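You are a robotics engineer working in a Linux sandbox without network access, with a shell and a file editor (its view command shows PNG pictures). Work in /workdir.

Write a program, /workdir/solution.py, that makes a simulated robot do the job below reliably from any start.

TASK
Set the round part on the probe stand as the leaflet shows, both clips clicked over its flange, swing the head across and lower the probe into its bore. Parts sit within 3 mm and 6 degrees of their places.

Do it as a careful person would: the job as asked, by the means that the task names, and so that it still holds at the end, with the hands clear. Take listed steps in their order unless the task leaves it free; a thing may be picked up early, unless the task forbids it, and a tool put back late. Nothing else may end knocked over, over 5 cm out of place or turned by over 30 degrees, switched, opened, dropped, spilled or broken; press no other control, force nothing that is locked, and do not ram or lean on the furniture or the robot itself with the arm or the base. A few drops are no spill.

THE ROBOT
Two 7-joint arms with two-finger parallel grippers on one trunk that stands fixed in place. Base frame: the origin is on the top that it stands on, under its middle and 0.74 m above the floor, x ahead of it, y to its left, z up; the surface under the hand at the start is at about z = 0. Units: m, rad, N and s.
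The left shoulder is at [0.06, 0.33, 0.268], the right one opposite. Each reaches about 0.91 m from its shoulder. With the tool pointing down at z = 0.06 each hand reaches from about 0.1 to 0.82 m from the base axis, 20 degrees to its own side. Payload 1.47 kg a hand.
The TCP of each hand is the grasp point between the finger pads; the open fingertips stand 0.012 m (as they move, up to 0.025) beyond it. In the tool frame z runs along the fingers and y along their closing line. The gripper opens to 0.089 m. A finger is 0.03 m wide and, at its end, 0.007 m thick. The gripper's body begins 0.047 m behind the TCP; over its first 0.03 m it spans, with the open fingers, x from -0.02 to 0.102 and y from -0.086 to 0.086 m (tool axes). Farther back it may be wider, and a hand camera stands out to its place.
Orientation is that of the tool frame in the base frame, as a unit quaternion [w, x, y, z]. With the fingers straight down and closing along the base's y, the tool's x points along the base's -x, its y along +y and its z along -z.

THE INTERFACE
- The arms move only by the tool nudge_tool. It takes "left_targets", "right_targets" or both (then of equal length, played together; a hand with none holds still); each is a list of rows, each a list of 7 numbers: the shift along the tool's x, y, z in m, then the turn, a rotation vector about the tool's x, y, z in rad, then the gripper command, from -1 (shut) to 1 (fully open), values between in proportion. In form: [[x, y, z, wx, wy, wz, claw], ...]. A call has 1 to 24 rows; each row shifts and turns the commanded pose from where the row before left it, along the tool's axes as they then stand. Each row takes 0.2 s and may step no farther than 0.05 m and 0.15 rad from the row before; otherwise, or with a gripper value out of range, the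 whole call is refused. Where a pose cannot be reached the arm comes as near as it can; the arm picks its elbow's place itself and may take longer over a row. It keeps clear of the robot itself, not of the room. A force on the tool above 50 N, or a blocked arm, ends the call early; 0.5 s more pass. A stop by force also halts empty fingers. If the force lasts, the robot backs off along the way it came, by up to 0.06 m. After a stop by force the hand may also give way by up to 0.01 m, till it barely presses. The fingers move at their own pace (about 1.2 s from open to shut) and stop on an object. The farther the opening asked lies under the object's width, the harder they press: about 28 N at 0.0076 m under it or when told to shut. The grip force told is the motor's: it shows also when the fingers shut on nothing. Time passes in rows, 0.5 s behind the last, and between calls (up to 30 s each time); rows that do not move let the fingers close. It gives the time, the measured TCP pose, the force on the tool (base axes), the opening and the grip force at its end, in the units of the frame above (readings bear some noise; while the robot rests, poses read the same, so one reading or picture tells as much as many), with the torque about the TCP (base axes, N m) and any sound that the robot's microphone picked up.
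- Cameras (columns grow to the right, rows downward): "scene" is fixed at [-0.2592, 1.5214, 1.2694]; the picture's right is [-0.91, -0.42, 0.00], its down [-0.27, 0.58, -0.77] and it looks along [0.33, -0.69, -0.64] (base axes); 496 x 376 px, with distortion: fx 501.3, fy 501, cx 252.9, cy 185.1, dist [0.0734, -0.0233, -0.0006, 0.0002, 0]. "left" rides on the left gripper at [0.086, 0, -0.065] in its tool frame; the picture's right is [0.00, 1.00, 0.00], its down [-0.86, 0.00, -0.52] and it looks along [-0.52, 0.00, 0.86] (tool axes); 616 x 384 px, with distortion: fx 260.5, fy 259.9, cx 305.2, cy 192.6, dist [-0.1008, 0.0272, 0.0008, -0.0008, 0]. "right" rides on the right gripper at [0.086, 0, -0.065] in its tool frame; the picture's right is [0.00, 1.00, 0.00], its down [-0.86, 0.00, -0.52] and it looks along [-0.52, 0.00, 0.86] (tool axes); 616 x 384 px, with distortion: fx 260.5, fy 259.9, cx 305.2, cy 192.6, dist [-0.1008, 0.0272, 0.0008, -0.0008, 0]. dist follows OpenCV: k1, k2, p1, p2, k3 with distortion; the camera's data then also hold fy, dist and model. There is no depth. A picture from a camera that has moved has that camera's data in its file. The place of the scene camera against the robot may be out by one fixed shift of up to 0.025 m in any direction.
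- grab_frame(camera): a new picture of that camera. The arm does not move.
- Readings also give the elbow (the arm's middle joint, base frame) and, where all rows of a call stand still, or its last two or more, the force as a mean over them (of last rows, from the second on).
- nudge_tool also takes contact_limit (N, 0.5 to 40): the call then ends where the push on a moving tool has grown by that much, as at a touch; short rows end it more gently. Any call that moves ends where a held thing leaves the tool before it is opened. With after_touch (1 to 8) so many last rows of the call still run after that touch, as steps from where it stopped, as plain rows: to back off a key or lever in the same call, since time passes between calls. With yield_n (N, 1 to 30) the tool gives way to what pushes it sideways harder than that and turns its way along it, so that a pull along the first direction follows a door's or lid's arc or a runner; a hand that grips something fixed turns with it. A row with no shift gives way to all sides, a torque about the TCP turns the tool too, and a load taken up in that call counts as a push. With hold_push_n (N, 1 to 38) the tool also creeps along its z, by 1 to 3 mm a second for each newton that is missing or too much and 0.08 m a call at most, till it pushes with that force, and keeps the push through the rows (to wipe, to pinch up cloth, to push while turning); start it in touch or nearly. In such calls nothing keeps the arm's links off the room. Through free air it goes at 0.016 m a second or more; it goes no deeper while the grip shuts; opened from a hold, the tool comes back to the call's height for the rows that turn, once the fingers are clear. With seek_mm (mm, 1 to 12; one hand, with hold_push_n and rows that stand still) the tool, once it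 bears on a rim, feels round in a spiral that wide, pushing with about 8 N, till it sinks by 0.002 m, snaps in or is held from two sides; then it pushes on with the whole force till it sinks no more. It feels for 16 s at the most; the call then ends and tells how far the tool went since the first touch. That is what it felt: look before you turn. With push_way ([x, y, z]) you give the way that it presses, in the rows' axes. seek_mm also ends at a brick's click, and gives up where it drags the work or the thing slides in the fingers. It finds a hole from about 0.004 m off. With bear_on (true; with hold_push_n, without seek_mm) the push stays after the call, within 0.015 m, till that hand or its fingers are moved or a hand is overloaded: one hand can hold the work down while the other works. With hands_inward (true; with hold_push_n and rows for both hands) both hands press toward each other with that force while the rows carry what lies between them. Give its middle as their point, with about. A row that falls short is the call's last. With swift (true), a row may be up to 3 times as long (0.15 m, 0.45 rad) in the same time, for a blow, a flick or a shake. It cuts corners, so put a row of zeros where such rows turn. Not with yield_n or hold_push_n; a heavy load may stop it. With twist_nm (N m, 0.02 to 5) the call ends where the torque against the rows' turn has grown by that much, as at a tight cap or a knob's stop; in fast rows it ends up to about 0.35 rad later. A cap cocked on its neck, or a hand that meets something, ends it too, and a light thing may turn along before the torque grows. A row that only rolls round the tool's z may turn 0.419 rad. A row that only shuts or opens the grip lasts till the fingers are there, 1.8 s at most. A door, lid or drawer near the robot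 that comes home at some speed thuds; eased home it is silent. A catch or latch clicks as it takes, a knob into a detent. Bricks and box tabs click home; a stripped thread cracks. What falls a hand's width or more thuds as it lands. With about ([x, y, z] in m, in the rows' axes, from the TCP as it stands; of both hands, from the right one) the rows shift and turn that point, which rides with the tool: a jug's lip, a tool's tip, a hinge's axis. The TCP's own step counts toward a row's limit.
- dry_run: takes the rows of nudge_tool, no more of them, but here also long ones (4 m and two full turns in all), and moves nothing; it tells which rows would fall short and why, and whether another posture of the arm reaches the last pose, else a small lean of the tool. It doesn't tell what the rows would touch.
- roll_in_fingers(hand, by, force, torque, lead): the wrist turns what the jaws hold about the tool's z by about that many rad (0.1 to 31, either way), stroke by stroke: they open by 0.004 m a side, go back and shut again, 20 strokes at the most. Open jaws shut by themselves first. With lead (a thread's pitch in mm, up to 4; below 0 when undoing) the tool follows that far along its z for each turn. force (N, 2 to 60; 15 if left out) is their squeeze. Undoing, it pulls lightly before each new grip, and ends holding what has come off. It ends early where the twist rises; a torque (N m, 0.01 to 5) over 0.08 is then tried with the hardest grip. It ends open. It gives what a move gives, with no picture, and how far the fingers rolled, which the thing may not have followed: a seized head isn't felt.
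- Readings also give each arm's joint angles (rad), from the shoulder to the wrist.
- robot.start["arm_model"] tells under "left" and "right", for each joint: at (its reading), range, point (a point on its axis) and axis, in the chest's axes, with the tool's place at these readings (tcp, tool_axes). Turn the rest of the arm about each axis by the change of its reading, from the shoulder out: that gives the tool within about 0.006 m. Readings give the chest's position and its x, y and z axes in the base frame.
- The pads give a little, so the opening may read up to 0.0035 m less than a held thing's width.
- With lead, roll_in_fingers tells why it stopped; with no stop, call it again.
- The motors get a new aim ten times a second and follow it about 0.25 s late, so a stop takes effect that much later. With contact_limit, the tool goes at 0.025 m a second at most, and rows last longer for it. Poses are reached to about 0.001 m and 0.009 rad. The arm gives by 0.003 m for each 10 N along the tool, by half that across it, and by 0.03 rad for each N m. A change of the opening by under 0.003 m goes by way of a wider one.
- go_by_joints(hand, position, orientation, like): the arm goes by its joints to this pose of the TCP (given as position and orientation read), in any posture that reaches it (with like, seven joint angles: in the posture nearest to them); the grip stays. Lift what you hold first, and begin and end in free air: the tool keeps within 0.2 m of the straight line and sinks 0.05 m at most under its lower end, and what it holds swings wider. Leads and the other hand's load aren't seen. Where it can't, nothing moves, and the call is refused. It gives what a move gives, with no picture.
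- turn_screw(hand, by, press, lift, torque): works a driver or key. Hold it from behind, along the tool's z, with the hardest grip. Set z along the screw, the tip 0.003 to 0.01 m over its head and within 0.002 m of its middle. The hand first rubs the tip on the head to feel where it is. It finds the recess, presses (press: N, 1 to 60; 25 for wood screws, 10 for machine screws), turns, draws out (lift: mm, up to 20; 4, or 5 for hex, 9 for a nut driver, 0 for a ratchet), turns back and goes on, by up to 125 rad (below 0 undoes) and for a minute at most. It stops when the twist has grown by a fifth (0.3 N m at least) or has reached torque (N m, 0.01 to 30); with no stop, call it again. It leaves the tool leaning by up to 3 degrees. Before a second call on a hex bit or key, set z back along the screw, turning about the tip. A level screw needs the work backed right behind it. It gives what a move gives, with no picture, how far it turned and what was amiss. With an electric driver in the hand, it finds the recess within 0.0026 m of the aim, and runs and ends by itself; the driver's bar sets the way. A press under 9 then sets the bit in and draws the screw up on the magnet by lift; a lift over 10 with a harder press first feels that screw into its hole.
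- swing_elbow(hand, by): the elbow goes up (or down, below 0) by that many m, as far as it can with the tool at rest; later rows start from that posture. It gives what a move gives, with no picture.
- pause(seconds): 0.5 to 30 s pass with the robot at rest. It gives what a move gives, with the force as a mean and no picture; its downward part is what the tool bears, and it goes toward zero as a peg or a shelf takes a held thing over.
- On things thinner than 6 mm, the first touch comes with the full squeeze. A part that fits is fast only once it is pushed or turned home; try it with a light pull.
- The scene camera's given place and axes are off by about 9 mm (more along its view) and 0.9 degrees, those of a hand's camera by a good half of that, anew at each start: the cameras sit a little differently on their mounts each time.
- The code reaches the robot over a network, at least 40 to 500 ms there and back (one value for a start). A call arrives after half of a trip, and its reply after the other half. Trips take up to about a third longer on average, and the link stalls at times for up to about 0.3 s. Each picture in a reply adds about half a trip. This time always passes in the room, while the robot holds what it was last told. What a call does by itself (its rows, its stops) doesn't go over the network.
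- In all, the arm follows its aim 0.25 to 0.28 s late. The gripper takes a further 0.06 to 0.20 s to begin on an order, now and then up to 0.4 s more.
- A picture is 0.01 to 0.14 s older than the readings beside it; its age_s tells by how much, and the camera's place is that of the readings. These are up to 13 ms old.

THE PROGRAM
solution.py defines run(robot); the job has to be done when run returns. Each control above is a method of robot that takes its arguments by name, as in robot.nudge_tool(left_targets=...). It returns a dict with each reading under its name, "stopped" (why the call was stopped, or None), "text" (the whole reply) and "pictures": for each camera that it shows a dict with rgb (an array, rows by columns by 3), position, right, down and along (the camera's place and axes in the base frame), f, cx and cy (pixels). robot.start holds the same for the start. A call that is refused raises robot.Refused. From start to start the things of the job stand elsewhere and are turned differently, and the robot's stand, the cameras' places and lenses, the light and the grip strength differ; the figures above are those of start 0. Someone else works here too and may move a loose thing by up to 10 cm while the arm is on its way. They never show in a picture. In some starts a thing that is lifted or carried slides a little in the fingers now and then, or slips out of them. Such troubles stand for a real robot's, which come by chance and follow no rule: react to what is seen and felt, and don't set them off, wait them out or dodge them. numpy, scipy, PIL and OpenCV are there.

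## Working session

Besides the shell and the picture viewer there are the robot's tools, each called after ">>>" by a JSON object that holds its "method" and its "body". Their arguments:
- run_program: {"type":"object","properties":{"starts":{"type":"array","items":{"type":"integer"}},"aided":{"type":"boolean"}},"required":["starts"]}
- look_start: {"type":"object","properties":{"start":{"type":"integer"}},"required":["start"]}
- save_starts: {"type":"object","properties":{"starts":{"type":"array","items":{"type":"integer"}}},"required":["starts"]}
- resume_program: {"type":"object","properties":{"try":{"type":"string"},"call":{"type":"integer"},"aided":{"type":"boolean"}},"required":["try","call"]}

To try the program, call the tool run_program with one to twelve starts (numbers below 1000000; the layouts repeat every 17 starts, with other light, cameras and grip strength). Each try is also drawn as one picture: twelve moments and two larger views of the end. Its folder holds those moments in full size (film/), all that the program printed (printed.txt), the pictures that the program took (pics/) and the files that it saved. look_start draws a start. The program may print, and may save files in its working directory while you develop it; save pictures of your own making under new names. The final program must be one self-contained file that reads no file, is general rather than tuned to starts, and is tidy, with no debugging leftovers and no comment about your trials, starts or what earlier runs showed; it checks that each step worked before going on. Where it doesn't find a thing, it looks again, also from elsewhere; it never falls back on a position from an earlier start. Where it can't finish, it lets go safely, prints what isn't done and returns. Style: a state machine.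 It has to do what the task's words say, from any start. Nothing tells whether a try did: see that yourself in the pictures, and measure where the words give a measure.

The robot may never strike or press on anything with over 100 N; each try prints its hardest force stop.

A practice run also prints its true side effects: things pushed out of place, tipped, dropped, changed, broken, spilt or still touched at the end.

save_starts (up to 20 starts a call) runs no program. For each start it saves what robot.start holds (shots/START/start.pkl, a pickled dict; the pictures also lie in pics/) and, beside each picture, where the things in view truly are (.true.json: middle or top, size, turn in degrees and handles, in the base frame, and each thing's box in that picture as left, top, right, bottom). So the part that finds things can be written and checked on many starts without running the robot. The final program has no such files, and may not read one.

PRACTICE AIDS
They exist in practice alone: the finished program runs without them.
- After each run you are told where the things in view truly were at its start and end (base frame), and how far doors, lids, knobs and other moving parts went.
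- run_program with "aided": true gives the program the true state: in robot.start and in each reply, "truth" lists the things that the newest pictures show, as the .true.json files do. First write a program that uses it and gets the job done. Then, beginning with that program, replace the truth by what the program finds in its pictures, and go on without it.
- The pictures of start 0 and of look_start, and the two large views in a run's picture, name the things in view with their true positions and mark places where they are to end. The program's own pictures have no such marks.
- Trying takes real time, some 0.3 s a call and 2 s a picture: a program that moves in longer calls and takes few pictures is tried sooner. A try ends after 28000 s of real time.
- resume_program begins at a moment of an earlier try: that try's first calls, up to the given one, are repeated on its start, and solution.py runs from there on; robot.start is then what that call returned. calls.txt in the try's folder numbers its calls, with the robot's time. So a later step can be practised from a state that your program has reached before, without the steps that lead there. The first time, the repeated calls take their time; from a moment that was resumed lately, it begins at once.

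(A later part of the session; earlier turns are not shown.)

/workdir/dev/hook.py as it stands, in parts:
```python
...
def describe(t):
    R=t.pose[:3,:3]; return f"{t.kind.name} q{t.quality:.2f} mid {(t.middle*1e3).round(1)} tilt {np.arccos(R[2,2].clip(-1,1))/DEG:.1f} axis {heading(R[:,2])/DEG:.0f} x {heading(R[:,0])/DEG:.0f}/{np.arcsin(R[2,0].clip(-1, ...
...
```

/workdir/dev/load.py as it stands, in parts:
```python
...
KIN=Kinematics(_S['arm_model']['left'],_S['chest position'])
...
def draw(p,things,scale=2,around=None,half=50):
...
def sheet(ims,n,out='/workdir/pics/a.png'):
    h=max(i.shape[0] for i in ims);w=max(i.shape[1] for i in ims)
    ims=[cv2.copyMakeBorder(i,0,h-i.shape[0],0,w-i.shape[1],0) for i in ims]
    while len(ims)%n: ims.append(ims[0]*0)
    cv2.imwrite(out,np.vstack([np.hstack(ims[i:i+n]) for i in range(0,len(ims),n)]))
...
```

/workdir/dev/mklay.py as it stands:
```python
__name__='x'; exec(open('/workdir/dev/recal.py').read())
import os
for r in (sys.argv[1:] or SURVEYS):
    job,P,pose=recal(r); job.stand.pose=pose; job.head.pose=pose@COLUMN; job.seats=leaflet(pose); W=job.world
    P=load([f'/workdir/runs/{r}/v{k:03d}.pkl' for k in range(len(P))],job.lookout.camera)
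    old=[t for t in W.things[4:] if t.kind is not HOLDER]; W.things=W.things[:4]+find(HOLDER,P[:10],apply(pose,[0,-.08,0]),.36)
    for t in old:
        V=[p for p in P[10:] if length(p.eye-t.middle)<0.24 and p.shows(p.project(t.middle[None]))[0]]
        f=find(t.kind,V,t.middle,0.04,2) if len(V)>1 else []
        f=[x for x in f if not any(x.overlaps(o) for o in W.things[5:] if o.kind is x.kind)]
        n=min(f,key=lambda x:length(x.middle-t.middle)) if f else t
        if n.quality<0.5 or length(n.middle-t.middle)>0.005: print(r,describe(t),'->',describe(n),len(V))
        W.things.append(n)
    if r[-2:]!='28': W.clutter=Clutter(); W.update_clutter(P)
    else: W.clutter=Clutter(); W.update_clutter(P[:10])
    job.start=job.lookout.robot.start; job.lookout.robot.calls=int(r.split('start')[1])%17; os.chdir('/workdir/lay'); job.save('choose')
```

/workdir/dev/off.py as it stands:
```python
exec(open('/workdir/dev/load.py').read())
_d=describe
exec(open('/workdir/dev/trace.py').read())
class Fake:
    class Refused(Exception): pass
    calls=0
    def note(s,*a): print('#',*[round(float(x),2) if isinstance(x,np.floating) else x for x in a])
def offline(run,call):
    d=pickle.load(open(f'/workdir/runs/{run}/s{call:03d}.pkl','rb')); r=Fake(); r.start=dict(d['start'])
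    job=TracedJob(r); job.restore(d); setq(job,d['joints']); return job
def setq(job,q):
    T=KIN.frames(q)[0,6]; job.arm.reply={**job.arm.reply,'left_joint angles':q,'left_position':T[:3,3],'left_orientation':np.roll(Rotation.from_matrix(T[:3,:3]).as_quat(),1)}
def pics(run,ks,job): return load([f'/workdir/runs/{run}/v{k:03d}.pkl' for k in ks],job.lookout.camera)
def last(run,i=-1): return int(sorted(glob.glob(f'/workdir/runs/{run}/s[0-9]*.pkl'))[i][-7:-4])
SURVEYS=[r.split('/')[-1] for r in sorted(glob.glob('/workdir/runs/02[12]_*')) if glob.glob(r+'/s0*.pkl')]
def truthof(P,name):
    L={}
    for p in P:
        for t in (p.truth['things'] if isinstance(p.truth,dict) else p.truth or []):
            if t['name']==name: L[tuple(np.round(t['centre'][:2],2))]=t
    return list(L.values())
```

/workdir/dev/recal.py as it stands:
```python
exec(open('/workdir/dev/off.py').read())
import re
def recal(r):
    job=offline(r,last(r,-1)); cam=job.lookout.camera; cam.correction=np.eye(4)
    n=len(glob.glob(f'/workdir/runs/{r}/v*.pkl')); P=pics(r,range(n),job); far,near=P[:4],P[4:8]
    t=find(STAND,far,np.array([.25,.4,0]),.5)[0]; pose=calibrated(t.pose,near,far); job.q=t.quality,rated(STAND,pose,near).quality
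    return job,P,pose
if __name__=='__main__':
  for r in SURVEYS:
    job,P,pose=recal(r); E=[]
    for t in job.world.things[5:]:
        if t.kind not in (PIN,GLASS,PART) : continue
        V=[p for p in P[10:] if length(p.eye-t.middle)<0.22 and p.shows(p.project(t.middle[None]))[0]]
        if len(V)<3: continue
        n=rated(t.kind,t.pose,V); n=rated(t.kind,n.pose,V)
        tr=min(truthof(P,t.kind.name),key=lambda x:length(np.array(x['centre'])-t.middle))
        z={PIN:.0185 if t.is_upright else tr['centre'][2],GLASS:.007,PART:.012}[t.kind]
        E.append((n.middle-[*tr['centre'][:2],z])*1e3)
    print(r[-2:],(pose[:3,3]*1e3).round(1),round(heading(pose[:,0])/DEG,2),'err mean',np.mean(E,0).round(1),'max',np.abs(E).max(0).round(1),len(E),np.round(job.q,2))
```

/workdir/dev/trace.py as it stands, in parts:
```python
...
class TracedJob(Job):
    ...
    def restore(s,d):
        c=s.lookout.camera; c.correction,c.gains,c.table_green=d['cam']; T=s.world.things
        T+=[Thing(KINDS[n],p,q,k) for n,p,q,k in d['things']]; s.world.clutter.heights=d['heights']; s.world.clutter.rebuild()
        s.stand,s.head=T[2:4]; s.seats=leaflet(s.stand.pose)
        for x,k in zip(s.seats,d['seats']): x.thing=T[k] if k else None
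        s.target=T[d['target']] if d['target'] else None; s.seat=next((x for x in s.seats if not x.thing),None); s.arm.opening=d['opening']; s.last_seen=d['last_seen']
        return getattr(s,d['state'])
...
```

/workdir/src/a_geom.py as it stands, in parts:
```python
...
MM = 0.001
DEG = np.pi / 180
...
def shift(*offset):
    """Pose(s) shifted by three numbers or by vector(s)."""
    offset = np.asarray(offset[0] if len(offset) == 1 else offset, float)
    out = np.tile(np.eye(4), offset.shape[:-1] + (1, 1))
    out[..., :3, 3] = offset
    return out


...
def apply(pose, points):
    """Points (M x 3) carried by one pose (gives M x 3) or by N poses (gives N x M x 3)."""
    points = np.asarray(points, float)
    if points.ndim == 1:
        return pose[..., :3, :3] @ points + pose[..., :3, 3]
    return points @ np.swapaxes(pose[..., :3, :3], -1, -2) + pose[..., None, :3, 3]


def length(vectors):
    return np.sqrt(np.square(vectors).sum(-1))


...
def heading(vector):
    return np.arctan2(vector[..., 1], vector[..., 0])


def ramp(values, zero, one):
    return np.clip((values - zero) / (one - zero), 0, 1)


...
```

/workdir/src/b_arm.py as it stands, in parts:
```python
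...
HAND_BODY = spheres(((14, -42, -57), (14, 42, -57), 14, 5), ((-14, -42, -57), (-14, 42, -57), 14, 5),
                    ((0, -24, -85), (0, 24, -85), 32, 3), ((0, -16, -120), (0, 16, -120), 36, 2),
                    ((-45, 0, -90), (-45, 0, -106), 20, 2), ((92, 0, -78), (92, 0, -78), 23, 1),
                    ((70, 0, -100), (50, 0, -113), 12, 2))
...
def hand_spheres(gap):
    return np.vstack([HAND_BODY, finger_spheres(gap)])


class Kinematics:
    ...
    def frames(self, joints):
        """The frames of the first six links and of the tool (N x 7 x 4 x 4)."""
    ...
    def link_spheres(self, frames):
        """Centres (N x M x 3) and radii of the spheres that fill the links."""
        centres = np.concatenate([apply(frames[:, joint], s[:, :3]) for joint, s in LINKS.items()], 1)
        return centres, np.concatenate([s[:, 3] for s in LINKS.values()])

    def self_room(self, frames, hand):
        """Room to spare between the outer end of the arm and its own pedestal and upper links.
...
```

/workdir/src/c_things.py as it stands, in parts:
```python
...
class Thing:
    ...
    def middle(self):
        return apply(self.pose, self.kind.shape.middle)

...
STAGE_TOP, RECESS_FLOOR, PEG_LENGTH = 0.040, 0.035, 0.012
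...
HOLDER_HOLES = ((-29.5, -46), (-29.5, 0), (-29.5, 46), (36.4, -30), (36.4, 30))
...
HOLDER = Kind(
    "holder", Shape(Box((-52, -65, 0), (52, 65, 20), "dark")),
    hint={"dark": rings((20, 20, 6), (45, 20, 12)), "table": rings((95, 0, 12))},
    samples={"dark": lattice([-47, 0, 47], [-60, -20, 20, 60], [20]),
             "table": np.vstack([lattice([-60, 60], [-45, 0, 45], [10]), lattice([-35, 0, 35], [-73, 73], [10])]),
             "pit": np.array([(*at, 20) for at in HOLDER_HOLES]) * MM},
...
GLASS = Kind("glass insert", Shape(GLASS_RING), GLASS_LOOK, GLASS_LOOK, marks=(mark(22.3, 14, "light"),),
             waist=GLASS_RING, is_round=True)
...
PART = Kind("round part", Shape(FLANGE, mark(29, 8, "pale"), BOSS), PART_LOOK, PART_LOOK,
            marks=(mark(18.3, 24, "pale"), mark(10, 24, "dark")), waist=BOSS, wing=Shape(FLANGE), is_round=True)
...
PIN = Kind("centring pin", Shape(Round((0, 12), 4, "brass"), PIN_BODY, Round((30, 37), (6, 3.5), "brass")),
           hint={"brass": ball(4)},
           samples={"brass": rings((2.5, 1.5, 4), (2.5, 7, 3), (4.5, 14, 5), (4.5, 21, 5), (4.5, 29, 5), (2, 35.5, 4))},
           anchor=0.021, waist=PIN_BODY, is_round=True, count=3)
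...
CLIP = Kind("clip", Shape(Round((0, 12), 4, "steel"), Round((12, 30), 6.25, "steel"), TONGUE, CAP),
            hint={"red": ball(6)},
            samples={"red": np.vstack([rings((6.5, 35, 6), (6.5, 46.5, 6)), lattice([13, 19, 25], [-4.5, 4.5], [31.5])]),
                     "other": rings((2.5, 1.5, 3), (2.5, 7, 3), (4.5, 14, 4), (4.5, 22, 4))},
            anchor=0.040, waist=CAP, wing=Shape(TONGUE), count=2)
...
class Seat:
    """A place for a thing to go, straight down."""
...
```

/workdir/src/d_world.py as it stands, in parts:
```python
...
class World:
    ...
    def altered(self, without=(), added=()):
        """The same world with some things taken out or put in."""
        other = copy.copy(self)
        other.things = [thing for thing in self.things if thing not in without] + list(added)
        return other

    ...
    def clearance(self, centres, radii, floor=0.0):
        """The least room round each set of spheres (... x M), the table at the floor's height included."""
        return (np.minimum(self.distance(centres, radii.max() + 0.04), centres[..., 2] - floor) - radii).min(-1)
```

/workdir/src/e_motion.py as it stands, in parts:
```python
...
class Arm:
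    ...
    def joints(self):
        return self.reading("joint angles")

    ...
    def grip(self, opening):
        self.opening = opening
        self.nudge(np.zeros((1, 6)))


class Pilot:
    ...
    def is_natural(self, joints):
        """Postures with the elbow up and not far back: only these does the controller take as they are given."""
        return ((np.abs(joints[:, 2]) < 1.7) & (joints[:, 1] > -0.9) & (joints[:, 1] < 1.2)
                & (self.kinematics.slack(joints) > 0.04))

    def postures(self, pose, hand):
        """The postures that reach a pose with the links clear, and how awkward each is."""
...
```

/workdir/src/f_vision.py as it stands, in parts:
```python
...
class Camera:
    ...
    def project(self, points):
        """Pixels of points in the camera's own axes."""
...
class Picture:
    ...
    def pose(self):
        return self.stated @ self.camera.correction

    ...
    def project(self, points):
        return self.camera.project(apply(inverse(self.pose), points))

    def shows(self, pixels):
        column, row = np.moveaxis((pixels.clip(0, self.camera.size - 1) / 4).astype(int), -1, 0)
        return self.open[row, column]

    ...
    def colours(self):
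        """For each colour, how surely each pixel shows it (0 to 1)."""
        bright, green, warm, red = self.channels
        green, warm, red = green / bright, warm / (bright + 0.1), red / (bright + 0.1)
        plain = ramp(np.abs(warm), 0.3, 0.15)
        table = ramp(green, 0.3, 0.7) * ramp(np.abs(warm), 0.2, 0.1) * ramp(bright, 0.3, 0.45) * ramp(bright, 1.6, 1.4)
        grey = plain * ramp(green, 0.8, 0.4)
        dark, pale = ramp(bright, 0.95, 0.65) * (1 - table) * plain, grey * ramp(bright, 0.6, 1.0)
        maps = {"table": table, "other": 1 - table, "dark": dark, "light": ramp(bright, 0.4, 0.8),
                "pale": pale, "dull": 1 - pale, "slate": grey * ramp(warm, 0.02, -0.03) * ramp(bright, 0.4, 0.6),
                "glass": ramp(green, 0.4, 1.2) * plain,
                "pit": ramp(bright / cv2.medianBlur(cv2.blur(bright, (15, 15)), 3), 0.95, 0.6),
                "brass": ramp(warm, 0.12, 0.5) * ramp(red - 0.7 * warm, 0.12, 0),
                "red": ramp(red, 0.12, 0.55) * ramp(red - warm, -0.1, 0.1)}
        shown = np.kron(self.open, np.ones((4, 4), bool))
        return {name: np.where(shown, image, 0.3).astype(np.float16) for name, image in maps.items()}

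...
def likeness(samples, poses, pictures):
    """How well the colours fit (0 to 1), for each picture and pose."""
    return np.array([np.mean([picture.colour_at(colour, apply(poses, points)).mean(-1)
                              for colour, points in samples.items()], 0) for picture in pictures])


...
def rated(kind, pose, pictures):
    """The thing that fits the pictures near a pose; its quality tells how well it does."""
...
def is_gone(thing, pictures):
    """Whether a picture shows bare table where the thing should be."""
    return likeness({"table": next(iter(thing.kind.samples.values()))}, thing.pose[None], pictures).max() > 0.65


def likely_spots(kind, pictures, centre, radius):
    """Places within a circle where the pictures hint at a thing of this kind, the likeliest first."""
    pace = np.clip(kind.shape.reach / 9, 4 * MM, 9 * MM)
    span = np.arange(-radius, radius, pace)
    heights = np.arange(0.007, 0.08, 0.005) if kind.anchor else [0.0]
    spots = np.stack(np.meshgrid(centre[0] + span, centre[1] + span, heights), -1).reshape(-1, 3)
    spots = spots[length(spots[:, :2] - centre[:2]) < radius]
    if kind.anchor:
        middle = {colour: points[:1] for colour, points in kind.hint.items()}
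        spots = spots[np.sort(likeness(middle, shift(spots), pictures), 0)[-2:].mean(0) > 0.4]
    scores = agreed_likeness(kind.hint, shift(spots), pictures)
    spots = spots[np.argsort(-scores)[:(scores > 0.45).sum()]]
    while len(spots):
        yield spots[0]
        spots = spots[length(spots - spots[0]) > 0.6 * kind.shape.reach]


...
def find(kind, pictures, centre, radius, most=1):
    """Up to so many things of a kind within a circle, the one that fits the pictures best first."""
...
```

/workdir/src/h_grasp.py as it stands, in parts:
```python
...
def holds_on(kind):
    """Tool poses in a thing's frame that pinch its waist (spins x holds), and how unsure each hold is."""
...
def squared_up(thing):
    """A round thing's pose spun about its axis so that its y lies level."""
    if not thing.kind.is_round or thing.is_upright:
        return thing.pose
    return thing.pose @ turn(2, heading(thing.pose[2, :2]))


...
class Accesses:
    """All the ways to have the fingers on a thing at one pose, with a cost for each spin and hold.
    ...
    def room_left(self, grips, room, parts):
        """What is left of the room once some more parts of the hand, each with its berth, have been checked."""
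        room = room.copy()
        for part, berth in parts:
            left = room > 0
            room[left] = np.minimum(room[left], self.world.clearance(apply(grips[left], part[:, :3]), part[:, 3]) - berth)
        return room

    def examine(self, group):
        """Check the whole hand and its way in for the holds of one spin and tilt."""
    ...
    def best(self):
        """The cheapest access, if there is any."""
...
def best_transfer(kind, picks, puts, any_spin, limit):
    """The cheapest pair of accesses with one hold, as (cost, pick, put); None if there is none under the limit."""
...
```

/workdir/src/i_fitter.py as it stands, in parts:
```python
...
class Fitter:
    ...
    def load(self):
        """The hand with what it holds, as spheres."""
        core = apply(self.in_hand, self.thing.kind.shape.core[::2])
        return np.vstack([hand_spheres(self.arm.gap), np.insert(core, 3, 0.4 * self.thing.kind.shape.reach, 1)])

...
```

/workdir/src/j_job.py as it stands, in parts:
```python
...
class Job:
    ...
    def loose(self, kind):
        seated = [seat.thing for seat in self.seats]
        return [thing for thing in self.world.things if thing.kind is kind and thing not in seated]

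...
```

View /workdir/pics/a.png

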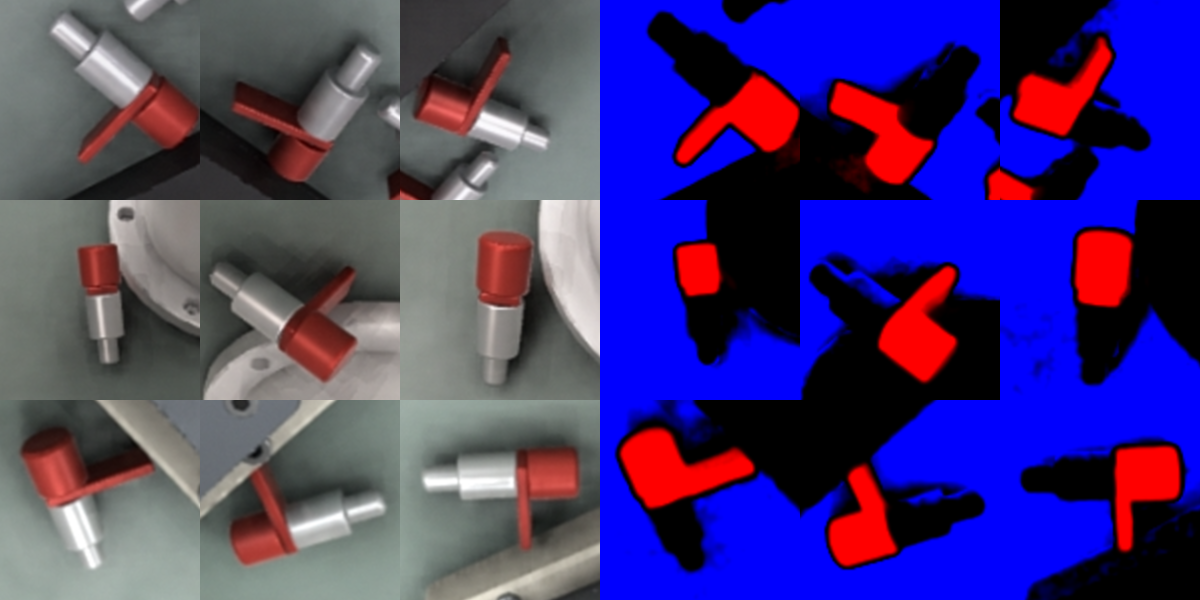

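```bash
cd /workdir; cat > t.py <<'E'
exec(open('/workdir/dev/off.py').read())
ims=[]
for r in SURVEYS:
    job=offline(r,last(r,2)); t=job.loose(GLASS)[0]; P=pics(r,range(len(glob.glob(f'/workdir/runs/{r}/v*.pkl'))),job)
    b=likeness({'table':GLASS.samples['dark']},t.pose[None],P)[:,0]; ok=np.array([p.shows(p.project(t.middle[None]))[0] for p in P]); b=b*ok
    print(r[-2:],round(t.quality,2),np.sort(b)[-4:].round(2),np.argsort(b)[-4:],[likeness({c:p},t.pose[None],P[10:13]).T.round(2).tolist() for c,p in GLASS.samples.items()][:0])
    if r[-2:] in('22','25'):
        V=[P[k] for k in (10,11,12,*np.argsort(b)[-3:])]
        ims+=[draw(p,[],2,t.middle,55) for p in V]
        for p in V:
            m=np.dstack([p.colours['table'],p.colours['glass'],p.colours['dark']]).astype(np.float32)*255; m=cv2.resize(m,None,fx=2,fy=2); c=(p.project(t.middle)+.5)*2
            ims.append(cv2.getRectSubPix(m.astype(np.uint8),(220,220),(float(c[0]),float(c[1]))))
sheet(ims,6)
E
python t.py
```

```text
17 0.8 [0.25 0.33 0.43 0.47] [23 28  0  1] []
18 0.9 [0.34 0.39 0.46 0.58] [1 0 2 8] []
19 0.82 [0.33 0.42 0.59 0.6 ] [ 7 19  2  0] []
20 0.72 [0.18 0.25 0.66 0.79] [26  2  0  8] []
22 0.75 [0.5  0.54 0.6  0.66] [ 0  7  2 29] []
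23 0.74 [0.51 0.6  0.68 0.69] [42  0  8 40] []
24 0.81 [0.18 0.2  0.43 0.65] [17  7 32  8] []
25 0.78 [0.75 0.8  0.8  1.  ] [ 3  2 14  1] []
26 0.48 [0.52 0.54 0.65 0.81] [ 8 13 20  1] []
28 0.78 [0.18 0.23 0.47 0.79] [ 1 13  0  8] []
29 0.74 [0.44 0.63 0.67 0.68] [3 2 8 0] []
30 0.79 [0.52 0.53 0.53 0.79] [12 16  0  1] []
31 0.71 [0.28 0.52 0.53 0.6 ] [15  0  2  8] []
32 0.77 [0.53 0.65 0.71 0.99] [23  3  1  0] []
33 0.83 [0.16 0.25 0.3  0.79] [6 7 0 8] []
```

View /workdir/pics/a.png

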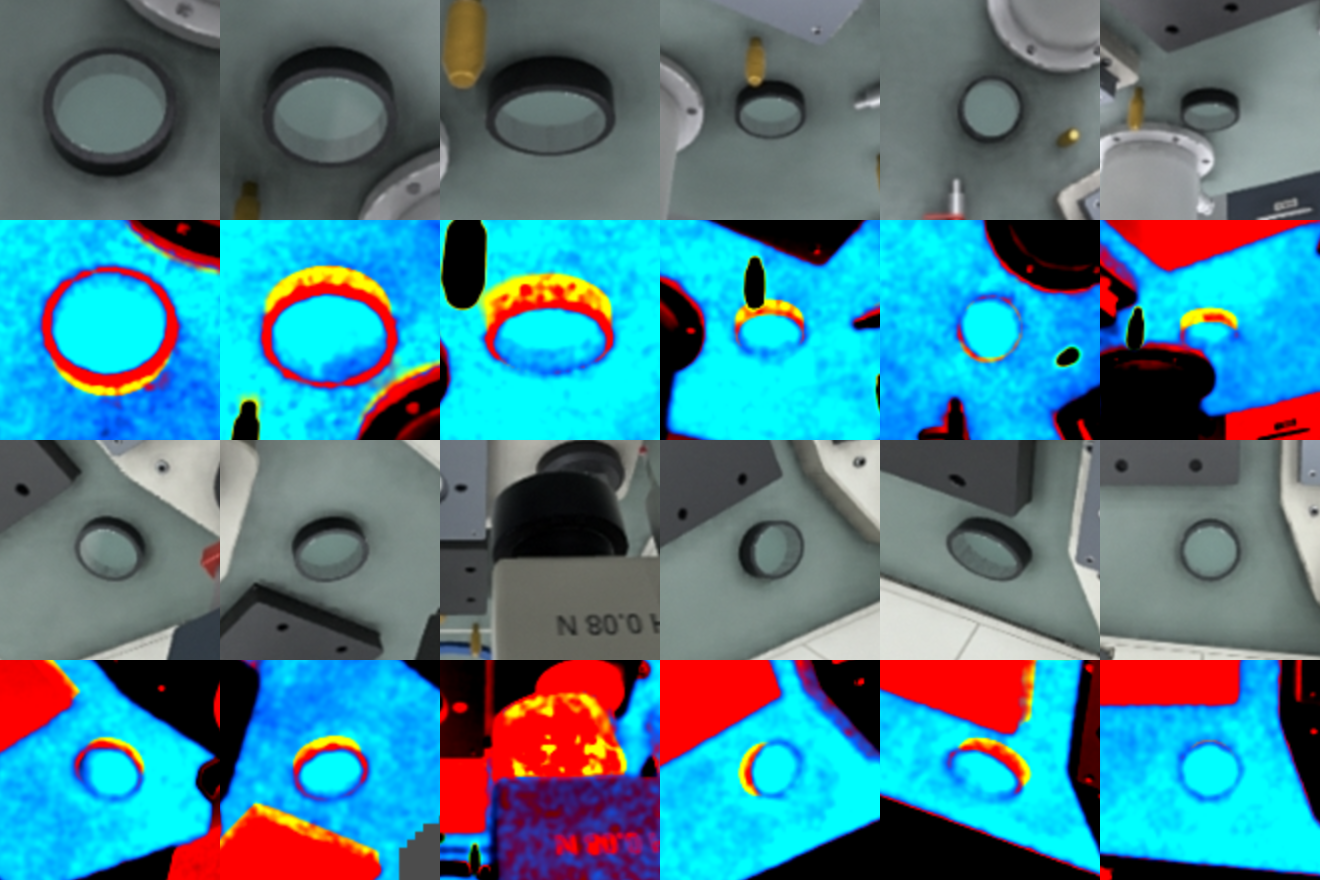

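```bash
cd /workdir; python - <<'E'
p='src/f_vision.py'; s=open(p).read()
s=s.replace('''        table = ramp(green, 0.3, 0.7) * ramp(np.abs(warm), 0.2, 0.1) * ramp(bright, 0.3, 0.45) * ramp(bright, 1.6, 1.4)
''','''        dark_line = ramp(bright / cv2.morphologyEx(bright, cv2.MORPH_CLOSE, np.ones((7, 7))), 0.88, 0.74)
        table = (ramp(green, 0.3, 0.7) * ramp(np.abs(warm), 0.2, 0.1) * ramp(bright, 0.3, 0.45) * ramp(bright, 1.6, 1.4)
                 * (1 - dark_line))
''')
s=s.replace("pace = np.clip(kind.shape.reach / 9, 4 * MM, 9 * MM)","pace = np.clip(kind.shape.reach / 12, 3 * MM, 9 * MM)")
s=s.replace("(scores > 0.45).sum()","(scores > 0.35).sum()")
open(p,'w').write(s)
E
cat > dev/bench0.py <<'E'
exec(open('/workdir/dev/off.py').read())
NAMES={CLIP:'stage clip',HOLDER:'pin holder'}
for r in SURVEYS[int(sys.argv[1])::2]:
    job=offline(r,last(r,0)); P=pics(r,range(10),job); t0=time.time(); out=''
    for kind in (HOLDER,GLASS,PART,PIN,CLIP):
        T=truthof(P[:4],NAMES.get(kind,kind.name)); F=find(kind,P,apply(job.stand.pose,[0,-.08,0]),.36,kind.count)
        out+=' | '+' '.join(f"{f.quality:.2f}"+('' if any(length(f.middle-x['centre'])<0.006 and abs(np.arccos(f.pose[2,2].clip(-1,1))/DEG-x['tilt'])<12 for x in T) else '(X%d)'%(1e3*min(length(f.middle-x['centre']) for x in T))) for f in F)+' -'*(kind.count-len(F))
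        if kind is GLASS and F: out+=f" bare {likeness({'table':GLASS.samples['dark']},F[0].pose[None],P).max():.2f}"
    print(r[-2:],out,round(time.time()-t0),'s')
E
export OMP_NUM_THREADS=1; python dev/bench0.py 0 > /tmp/a.txt & python dev/bench0.py 1; wait; cat /tmp/a.txt;  python dev/bench.py 0 "glass insert" clip > /tmp/a.txt & python dev/bench.py 1 "glass insert" clip; wait; cat /tmp/a.txt
```

```text
18  | 0.72 | 0.64 bare 0.55 | 0.72 | 0.74 0.62 0.61 | 0.53 0.25(X342) 32 s
20  | 0.73 | 0.59 bare 0.53 | 0.75 | 0.71 0.68 0.65 | 0.57 0.56 28 s
23  | 0.74 | 0.73 bare 0.46 | 0.71 | 0.81 0.71 0.67 | 0.64 0.47 26 s
25  | 0.78 | 0.80 bare 0.33 | 0.69 | 0.87 0.71 0.63(X1) | 0.62 0.61 22 s
28  | 0.77 | 0.51 bare 0.64 | 0.67 | 0.72 0.72 0.64 | 0.63 0.62 20 s
30  | 0.75 | 0.74 bare 0.30 | 0.85 | 0.70 0.65 0.60(X1) | 0.61 0.59 24 s
32  | 0.66 | 0.66 bare 0.41 | 0.70 | 0.66 0.61(X2) 0.58 | 0.61 0.57 28 s
17  | 0.74 | 0.77 bare 0.30 | 0.68 | 0.77 0.76 0.76 | 0.60 0.54 33 s
19  | 0.76 | 0.73 bare 0.30 | 0.71 | 0.73 0.68 0.64 | 0.67 0.66 29 s
22  | 0.78 | 0.74 bare 0.30 | 0.71 | 0.74 0.71 0.68 | 0.56 0.52(X2) 25 s
24  | 0.74 | 0.61 bare 0.40 | 0.68 | 0.86 0.84 0.72 | 0.63 0.62 22 s
26  | 0.79 | 0.73 bare 0.35 | 0.68 | 0.85 0.78 0.78 | 0.68 0.66 24 s
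29  | 0.69 | 0.56 bare 0.47 | 0.70 | 0.67(X3) 0.60 0.53 | 0.54 0.54 28 s
31  | 0.70 | 0.58 bare 0.48 | 0.76 | 0.76 0.65 0.61 | 0.57 0.52 29 s
33  | 0.72 | 0.54 bare 0.74 | 0.75 | 0.70 0.63 0.62 | 0.68 0.50 26 s
18 clip [28, 29, 30, 31, 32] [0.167 0.078 0.007] right 0.4 wrong 0.41 7
right [0.4  0.55 0.63 0.79] wrong [0.26 0.47 0.5 ] 0.7 s
right [0.52 0.56 0.65 0.8 ] wrong [0.29 0.4  0.56] 0.7 s
```

```bash
cd /workdir; sed -i 's/thing.pose\[None\], pictures).max() > 0.65/thing.pose[None], pictures).max() > 0.8/' src/f_vision.py; python - <<'E'
p='dev/mklay.py'; s=open(p).read()
a=s.index("    for t in old:"); b=s.index("        if n.quality<0.5")
s=s[:a]+'''    if not any(t.kind is GLASS for t in old): old+=offline(r,last(r,0)).loose(GLASS)
    for t in old:
        V=[p for p in P[10:] if length(p.eye-t.middle)<0.3 and p.shows(p.project(t.middle[None]))[0] and not is_gone(t,[p])]
        f=find(t.kind,V,t.middle,0.04,2) if len(V)>1 else []
        f=[x for x in f+[rated(t.kind,t.pose,V)] if length(x.middle-t.middle)<0.025]
        n=max(f,key=lambda x:x.quality)
'''+s[b:]
open(p,'w').write(s)
E
export OMP_NUM_THREADS=1; python dev/mklay.py 021_start17 021_start18 021_start19 021_start20 021_start22 021_start23 021_start24 021_start25 > /tmp/a.txt & python dev/mklay.py 022_start26 022_start28 022_start29 022_start30 022_start31 022_start32 022_start33; wait; cat /tmp/a.txt
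cat >> dev/off.py <<'E'
def layout(k):
    d=pickle.load(open(f'/workdir/lay/s{k:03d}.pkl','rb')); r=Fake(); r.start=dict(d['start'])
    job=TracedJob(r); job.restore(d); setq(job,np.array([-.5,-.5,.1,2.2,0,1.4,1.])); return job
LAYOUTS=[int(f[-7:-4]) for f in sorted(glob.glob('/workdir/lay/s*.pkl'))]
E
cat > dev/plan1.py <<'E'
exec(open('/workdir/dev/off.py').read())
lean=lambda a: round(np.arccos(-a.grip[2,2])/DEG)
for k in LAYOUTS[int(sys.argv[1])::2]:
    job=layout(k); out=[]
    for seat in job.seats:
        kind=seat.kind; best=None; t0=time.time()
        thing=min(job.loose(kind),key=lambda t:-0.5*t.is_upright-0.3*t.quality)
        world,holds=job.world.altered([thing]),holds_on(kind)[0]
        goals=[(0,seat)]
        if kind.anchor and not thing.is_upright:
            goals+=[(0.5,Seat('H',kind,h.pose@shift(x*MM,y*MM,0.008),PEG_LENGTH,6*MM)) for h in job.loose(HOLDER) for x,y in HOLDER_HOLES]
        picks,limit=Accesses(job.pilot,world,kind,squared_up(thing),holds,3*MM,(0,0.5)),14
        for extra,goal in goals:
            tr=best_transfer(kind,picks,Accesses(job.pilot,world,kind,goal.pose,holds,3*MM,drop=goal.drop),goal.any_spin,limit-extra)
            if tr: limit,best=tr[0]+extra,(tr,goal)
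        if best:
            tr,goal=best; s=f"{kind.name[:4]}{'>H' if goal.name=='H' else ''} {tr[0]:.1f} {lean(tr[1])}/{lean(tr[2])}"+('F' if abs(tr[1].joints[4])>1.6 else '')
        else:
            a=picks.best(); s=f"{kind.name[:4]} NONE{(thing.middle[:2]*1e3).round()} "+(f"pick{picks.costs.min():.1f}" if a else 'nopick')
        out.append(s); thing.pose=seat.pose; seat.thing=thing
    print(k,' | '.join(out),flush=True)
E
time (python dev/plan1.py 0 > /tmp/a.txt & python dev/plan1.py 1; wait; cat /tmp/a.txt)
```

```text
021_start18 clip q0.26 mid [184.2  88.8  15.3] tilt 101.0 axis 162 x 85/49 -> clip q0.63 mid [167.1  77.7   6.9] tilt 86.8 axis 49 x -41/-4 10
021_start23 clip q0.53 mid [ 68.4 247.1  14.9] tilt 35.0 axis 140 x -174/-26 -> clip q0.67 mid [ 67.6 249.8   8.8] tilt 50.7 axis 159 x 166/-50 9
1 glas 5.1 1/0 | cent 1.9 22/20 | cent 1.5 31/30 | cent 1.3 20/20 | roun NONE[413. 451.] nopick | clip>H 5.2 9/80F | clip NONE[167.  78.] nopick
3 glas 4.5 1/0 | cent 2.3 32/30 | cent 1.3 19/20 | cent 1.2 19/20 | roun 2.0 30/30 | clip>H 4.4 48/40 | clip>H 5.2 47/40
5 glas 6.8 59/60 | cent 2.4 26/20 | cent 1.3 22/20 | cent 1.3 19/20 | roun 5.4 61/60F | clip>H 5.8 49/40 | clip NONE[176.  81.] nopick
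7 glas 4.0 0/0 | cent 1.3 17/20 | cent 1.4 31/30 | cent 1.1 11/10 | roun NONE[359. 683.] nopick | clip 4.9 10/90F | clip>H 5.2 9/80F
9 glas 6.5 59/60 | cent 1.4 31/30 | cent 1.3 19/20 | cent 1.1 9/10 | roun 1.8 20/20 | clip NONE[198. 257.] nopick | clip NONE[403. 420.] pick0.7
12 glas 4.4 1/0 | cent 2.4 21/20 | cent 1.5 32/30 | cent 1.3 20/20 | roun 1.9 30/30 | clip 3.2 29/60F | clip NONE[186. 274.] pick2.2
Still running in the background as job /tmp/bash_jobs.1000/07ab768d855d (pid 4989).Traceback (most recent call last):
  File "/workdir/dev/plan1.py", line 7, in <module>
    thing=min(job.loose(kind),key=lambda t:-0.5*t.is_upright-0.3*t.quality)
ValueError: min() iterable argument is empty
```

```bash
cd /workdir; cat /tmp/bash_jobs.1000/07ab768d855d/stdout | tail -n +9; cat /tmp/bash_jobs.1000/07ab768d855d/stderr; pgrep -af plan1
```

```text
14 glas 5.5 12/10 | cent 2.3 19/20 | cent 1.8 41/40 | cent 1.3 20/20 | roun 1.8 19/20 | clip>H 3.8 57/30 | clip>H 5.2 9/80F
16 glas 4.7 1/0 | cent 2.4 34/30 | cent 1.3 18/20 | cent 1.5 32/30 | roun 1.9 31/30 | clip 4.5 12/90 | clip>H 6.0 11/80
0 glas 7.9 60/60F | cent NONE[ 81. 405.] nopick | cent 0.9 2/0 | cent NONE[161. 370.] nopick | roun 1.6 9/10 | clip>H 3.4 7/80 | clip NONE[200. 330.] nopick
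2 glas 5.6 1/0F | cent 1.9 22/20 | cent 1.8 30/30 | cent 1.3 18/20 | roun NONE[359. 503.] nopick | clip NONE[171. 400.] pick1.2 | clip>H 4.7 11/80
4 glas 4.0 1/0 | cent 1.2 10/20 | cent 1.1 14/10 | cent 1.3 12/10 | roun 1.7 12/10 | clip 6.8 10/90 | clip>H 4.2 43/40
6 glas 5.6 19/20 | cent 1.9 18/20 | cent 1.3 18/20 | cent 1.4 20/20 | roun NONE[354. 500.] nopick | clip NONE[393. 268.] pick0.4 | clip>H 5.2 49/40
Traceback (most recent call last):
  File "/workdir/dev/plan1.py", line 7, in <module>
    thing=min(job.loose(kind),key=lambda t:-0.5*t.is_upright-0.3*t.quality)
ValueError: min() iterable argument is empty

real	7m7.924s
user	9m42.451s
sys	0m6.610s
```

```bash
cd /workdir; cat > dev/why.py <<'E'
exec(open('/workdir/dev/off.py').read())
def why(k,kind,at,play=3*MM):
    job=layout(k); thing=min(job.loose(kind),key=lambda t:length(t.middle[:2]*1e3-at)); world=job.world.altered([thing]); holds=holds_on(kind)[0]
    A=Accesses(job.pilot,world,kind,squared_up(thing),holds,play,(0,0.5,1)); print('==',k,describe(thing))
    f=lambda m: f"{len({(s,A.tilts[h]) for s,h in zip(*np.nonzero(m))})}"
    m0=A.room>0; s='tips '+f(m0)
    r=A.room_left(A.grips,A.room,((A.opened,MM),(A.shut,MM))); s+=' fingers '+f(r>0)
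    r=A.room_left(A.grips,r,((HAND_BODY,5*MM),)); s+=' body '+f(r>0)
    G={(sp,A.tilts[h]):h for sp,h in zip(*np.nonzero(r>0))}; n=np.zeros(5,int); ex=[]
    for (sp,t),h in G.items():
        q=KIN.postures(A.grips[sp,h]); nat=job.pilot.is_natural(q) if len(q) else np.zeros(0,bool); n[0]+=len(q)>0; n[1]+=nat.any()
        if len(q):
            fr=KIN.frames(q); hand=hand_spheres(A.opening); own=KIN.self_room(fr,hand); c,rad=KIN.link_spheres(fr); o=KIN.owner>1; w=job.world.clearance(c[:,o],rad[o])-0.012
            n[2]+=((own>0)&(w>0)).any(); ok=nat&(own>0)&(w>0); n[3]+=ok.any()
            A.examine((sp,(A.tilts==t)&np.isfinite(A.costs[sp]))); way=np.isfinite(A.costs[sp,A.tilts==t]).any(); n[4]+=way and ok.any()
            sc=np.minimum(own,w)-0.02*~nat; i=sc.argmax(); z=A.grips[sp,h,:3,2]
            ex.append((sc[i],f"lean {np.arccos(-z[2])/DEG:.0f} toward {heading(z)/DEG:.0f} own {own[i]*1e3:.0f} links {w[i]*1e3:.0f} nat {nat[i]} way {way} room {r[sp,A.tilts==t].max()*1e3:.1f} q {q[i].round(1)}"))
    print(s,'ik/natural/clear/both/+way',n)
    for _,e in sorted(ex,reverse=True)[:3]: print('   ',e)
if __name__=='__main__':
    for k,kind,at in [(1,PART,(413,451)),(2,PART,(359,503)),(6,PART,(354,500)),(7,PART,(359,683)),(0,PIN,(81,405)),(0,PIN,(161,370)),(0,CLIP,(200,330)),(1,CLIP,(167,78)),(5,CLIP,(176,81)),(9,CLIP,(198,257))][int(sys.argv[1])::2]: why(k,kind,at)
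E
export OMP_NUM_THREADS=1; time (timeout 400 python dev/why.py 0 > /tmp/a.txt & timeout 400 python dev/why.py 1; wait; cat /tmp/a.txt)
```

```text
== 2 round part q0.79 mid [359.2 502.6  11.6] tilt 1.2 axis -0 x 119/1
tips 279 fingers 163 body 8 ik/natural/clear/both/+way [8 8 6 6 1]
    lean 59 toward 14 own 30 links 28 nat True way False room 3.7 q [ 0.7  0.2 -1.3  3.   2.6  1.  -2.9]
    lean 49 toward 14 own 26 links 24 nat True way False room 7.4 q [ 1.2  0.8 -1.5  3.   2.6  1.  -2.2]
    lean 49 toward 29 own 33 links 12 nat True way False room 2.8 q [ 1.3  0.5 -1.5  2.9  3.   0.6 -2.4]
== 7 round part q0.66 mid [358.5 683.5  11.6] tilt 0.5 axis 10 x 31/-0
tips 286 fingers 264 body 4 ik/natural/clear/both/+way [4 4 2 2 0]
    lean 40 toward -179 own 117 links 15 nat True way False room 2.4 q [-0.5  0.7 -0.1  1.7 -0.3  1.4 -0.5]
    lean 30 toward -45 own 112 links 12 nat True way False room 1.5 q [-0.1  0.8 -1.1  2.1  1.2  1.4  0.5]
    lean 70 toward 1 own 81 links -2 nat True way True room 2.0 q [-2.2  0.7  0.9  2.4  1.5  0.7 -2.9]
== 0 centring pin q0.86 mid [160.8 369.9   3.5] tilt 84.1 axis 121 x -153/-34
tips 6 fingers 0 body 0 ik/natural/clear/both/+way [0 0 0 0 0]
== 1 clip q0.63 mid [167.1  77.7   6.9] tilt 86.8 axis 49 x -41/-4
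tips 28 fingers 0 body 0 ik/natural/clear/both/+way [0 0 0 0 0]
== 9 clip q0.79 mid [197.8 257.3   7.2] tilt 88.7 axis 152 x -118/-6
tips 30 fingers 12 body 2 ik/natural/clear/both/+way [2 2 0 0 0]
    lean 9 toward -126 own -4 links 28 nat True way True room 3.0 q [ 0.3 -0.1 -0.3  2.9 -2.9 -0.4  2.4]
    lean 6 toward 74 own -5 links 28 nat True way True room 3.0 q [ 0.8 -0.1  0.   2.9  2.9 -0.4 -2.6]
== 1 round part q0.82 mid [412.7 450.8  11.9] tilt 0.6 axis 11 x 47/-1
tips 286 fingers 286 body 8 ik/natural/clear/both/+way [8 8 2 2 0]
    lean 20 toward 139 own 112 links 3 nat True way False room 0.6 q [-0.1  0.7 -0.   1.8  2.8 -1.  -0.6]
    lean 21 toward -148 own 112 links 3 nat True way False room 0.6 q [ 0.8  1.1 -1.4  2.1  1.1  1.5 -0.6]
    lean 40 toward 123 own 108 links -4 nat True way True room 7.4 q [-1.2  1.2  1.4  2.2 -1.4  1.9 -0.1]
== 6 round part q0.89 mid [354.3 500.1  11.8] tilt 1.6 axis 137 x -92/1
tips 279 fingers 278 body 0 ik/natural/clear/both/+way [0 0 0 0 0]
== 0 centring pin q0.91 mid [ 81.1 404.9  18.9] tilt 1.2 axis 21 x -160/1
tips 301 fingers 165 body 74 ik/natural/clear/both/+way [74 74 11 11 11]
    lean 31 toward -102 own 13 links 28 nat True way True room 14.2 q [-1.8 -0.4  0.6  3.1  0.3  1.  -0.2]
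    lean 31 toward -116 own 12 links 28 nat True way True room 14.1 q [-1.7 -0.4  0.6  3.1  0.3  1.  -0.2]
    lean 40 toward -86 own 10 links 28 nat True way True room 13.8 q [-1.3 -0.1 -0.2  2.9  0.1  1.   0.1]
== 0 clip q0.63 mid [199.7 329.6   6.3] tilt 89.4 axis -155 x -65/-7
tips 24 fingers 5 body 1 ik/natural/clear/both/+way [1 1 0 0 0]
    lean 7 toward 120 own -9 links 20 nat True way True room 3.0 q [ 0.4 -0.1 -0.   2.9  2.9 -0.4 -2.2]
== 5 clip q0.66 mid [176.5  81.3   7.1] tilt 87.7 axis -45 x -134/-5
tips 28 fingers 0 body 0 ik/natural/clear/both/+way [0 0 0 0 0]
real	0m18.518s
user	0m25.511s
sys	0m2.628s
```

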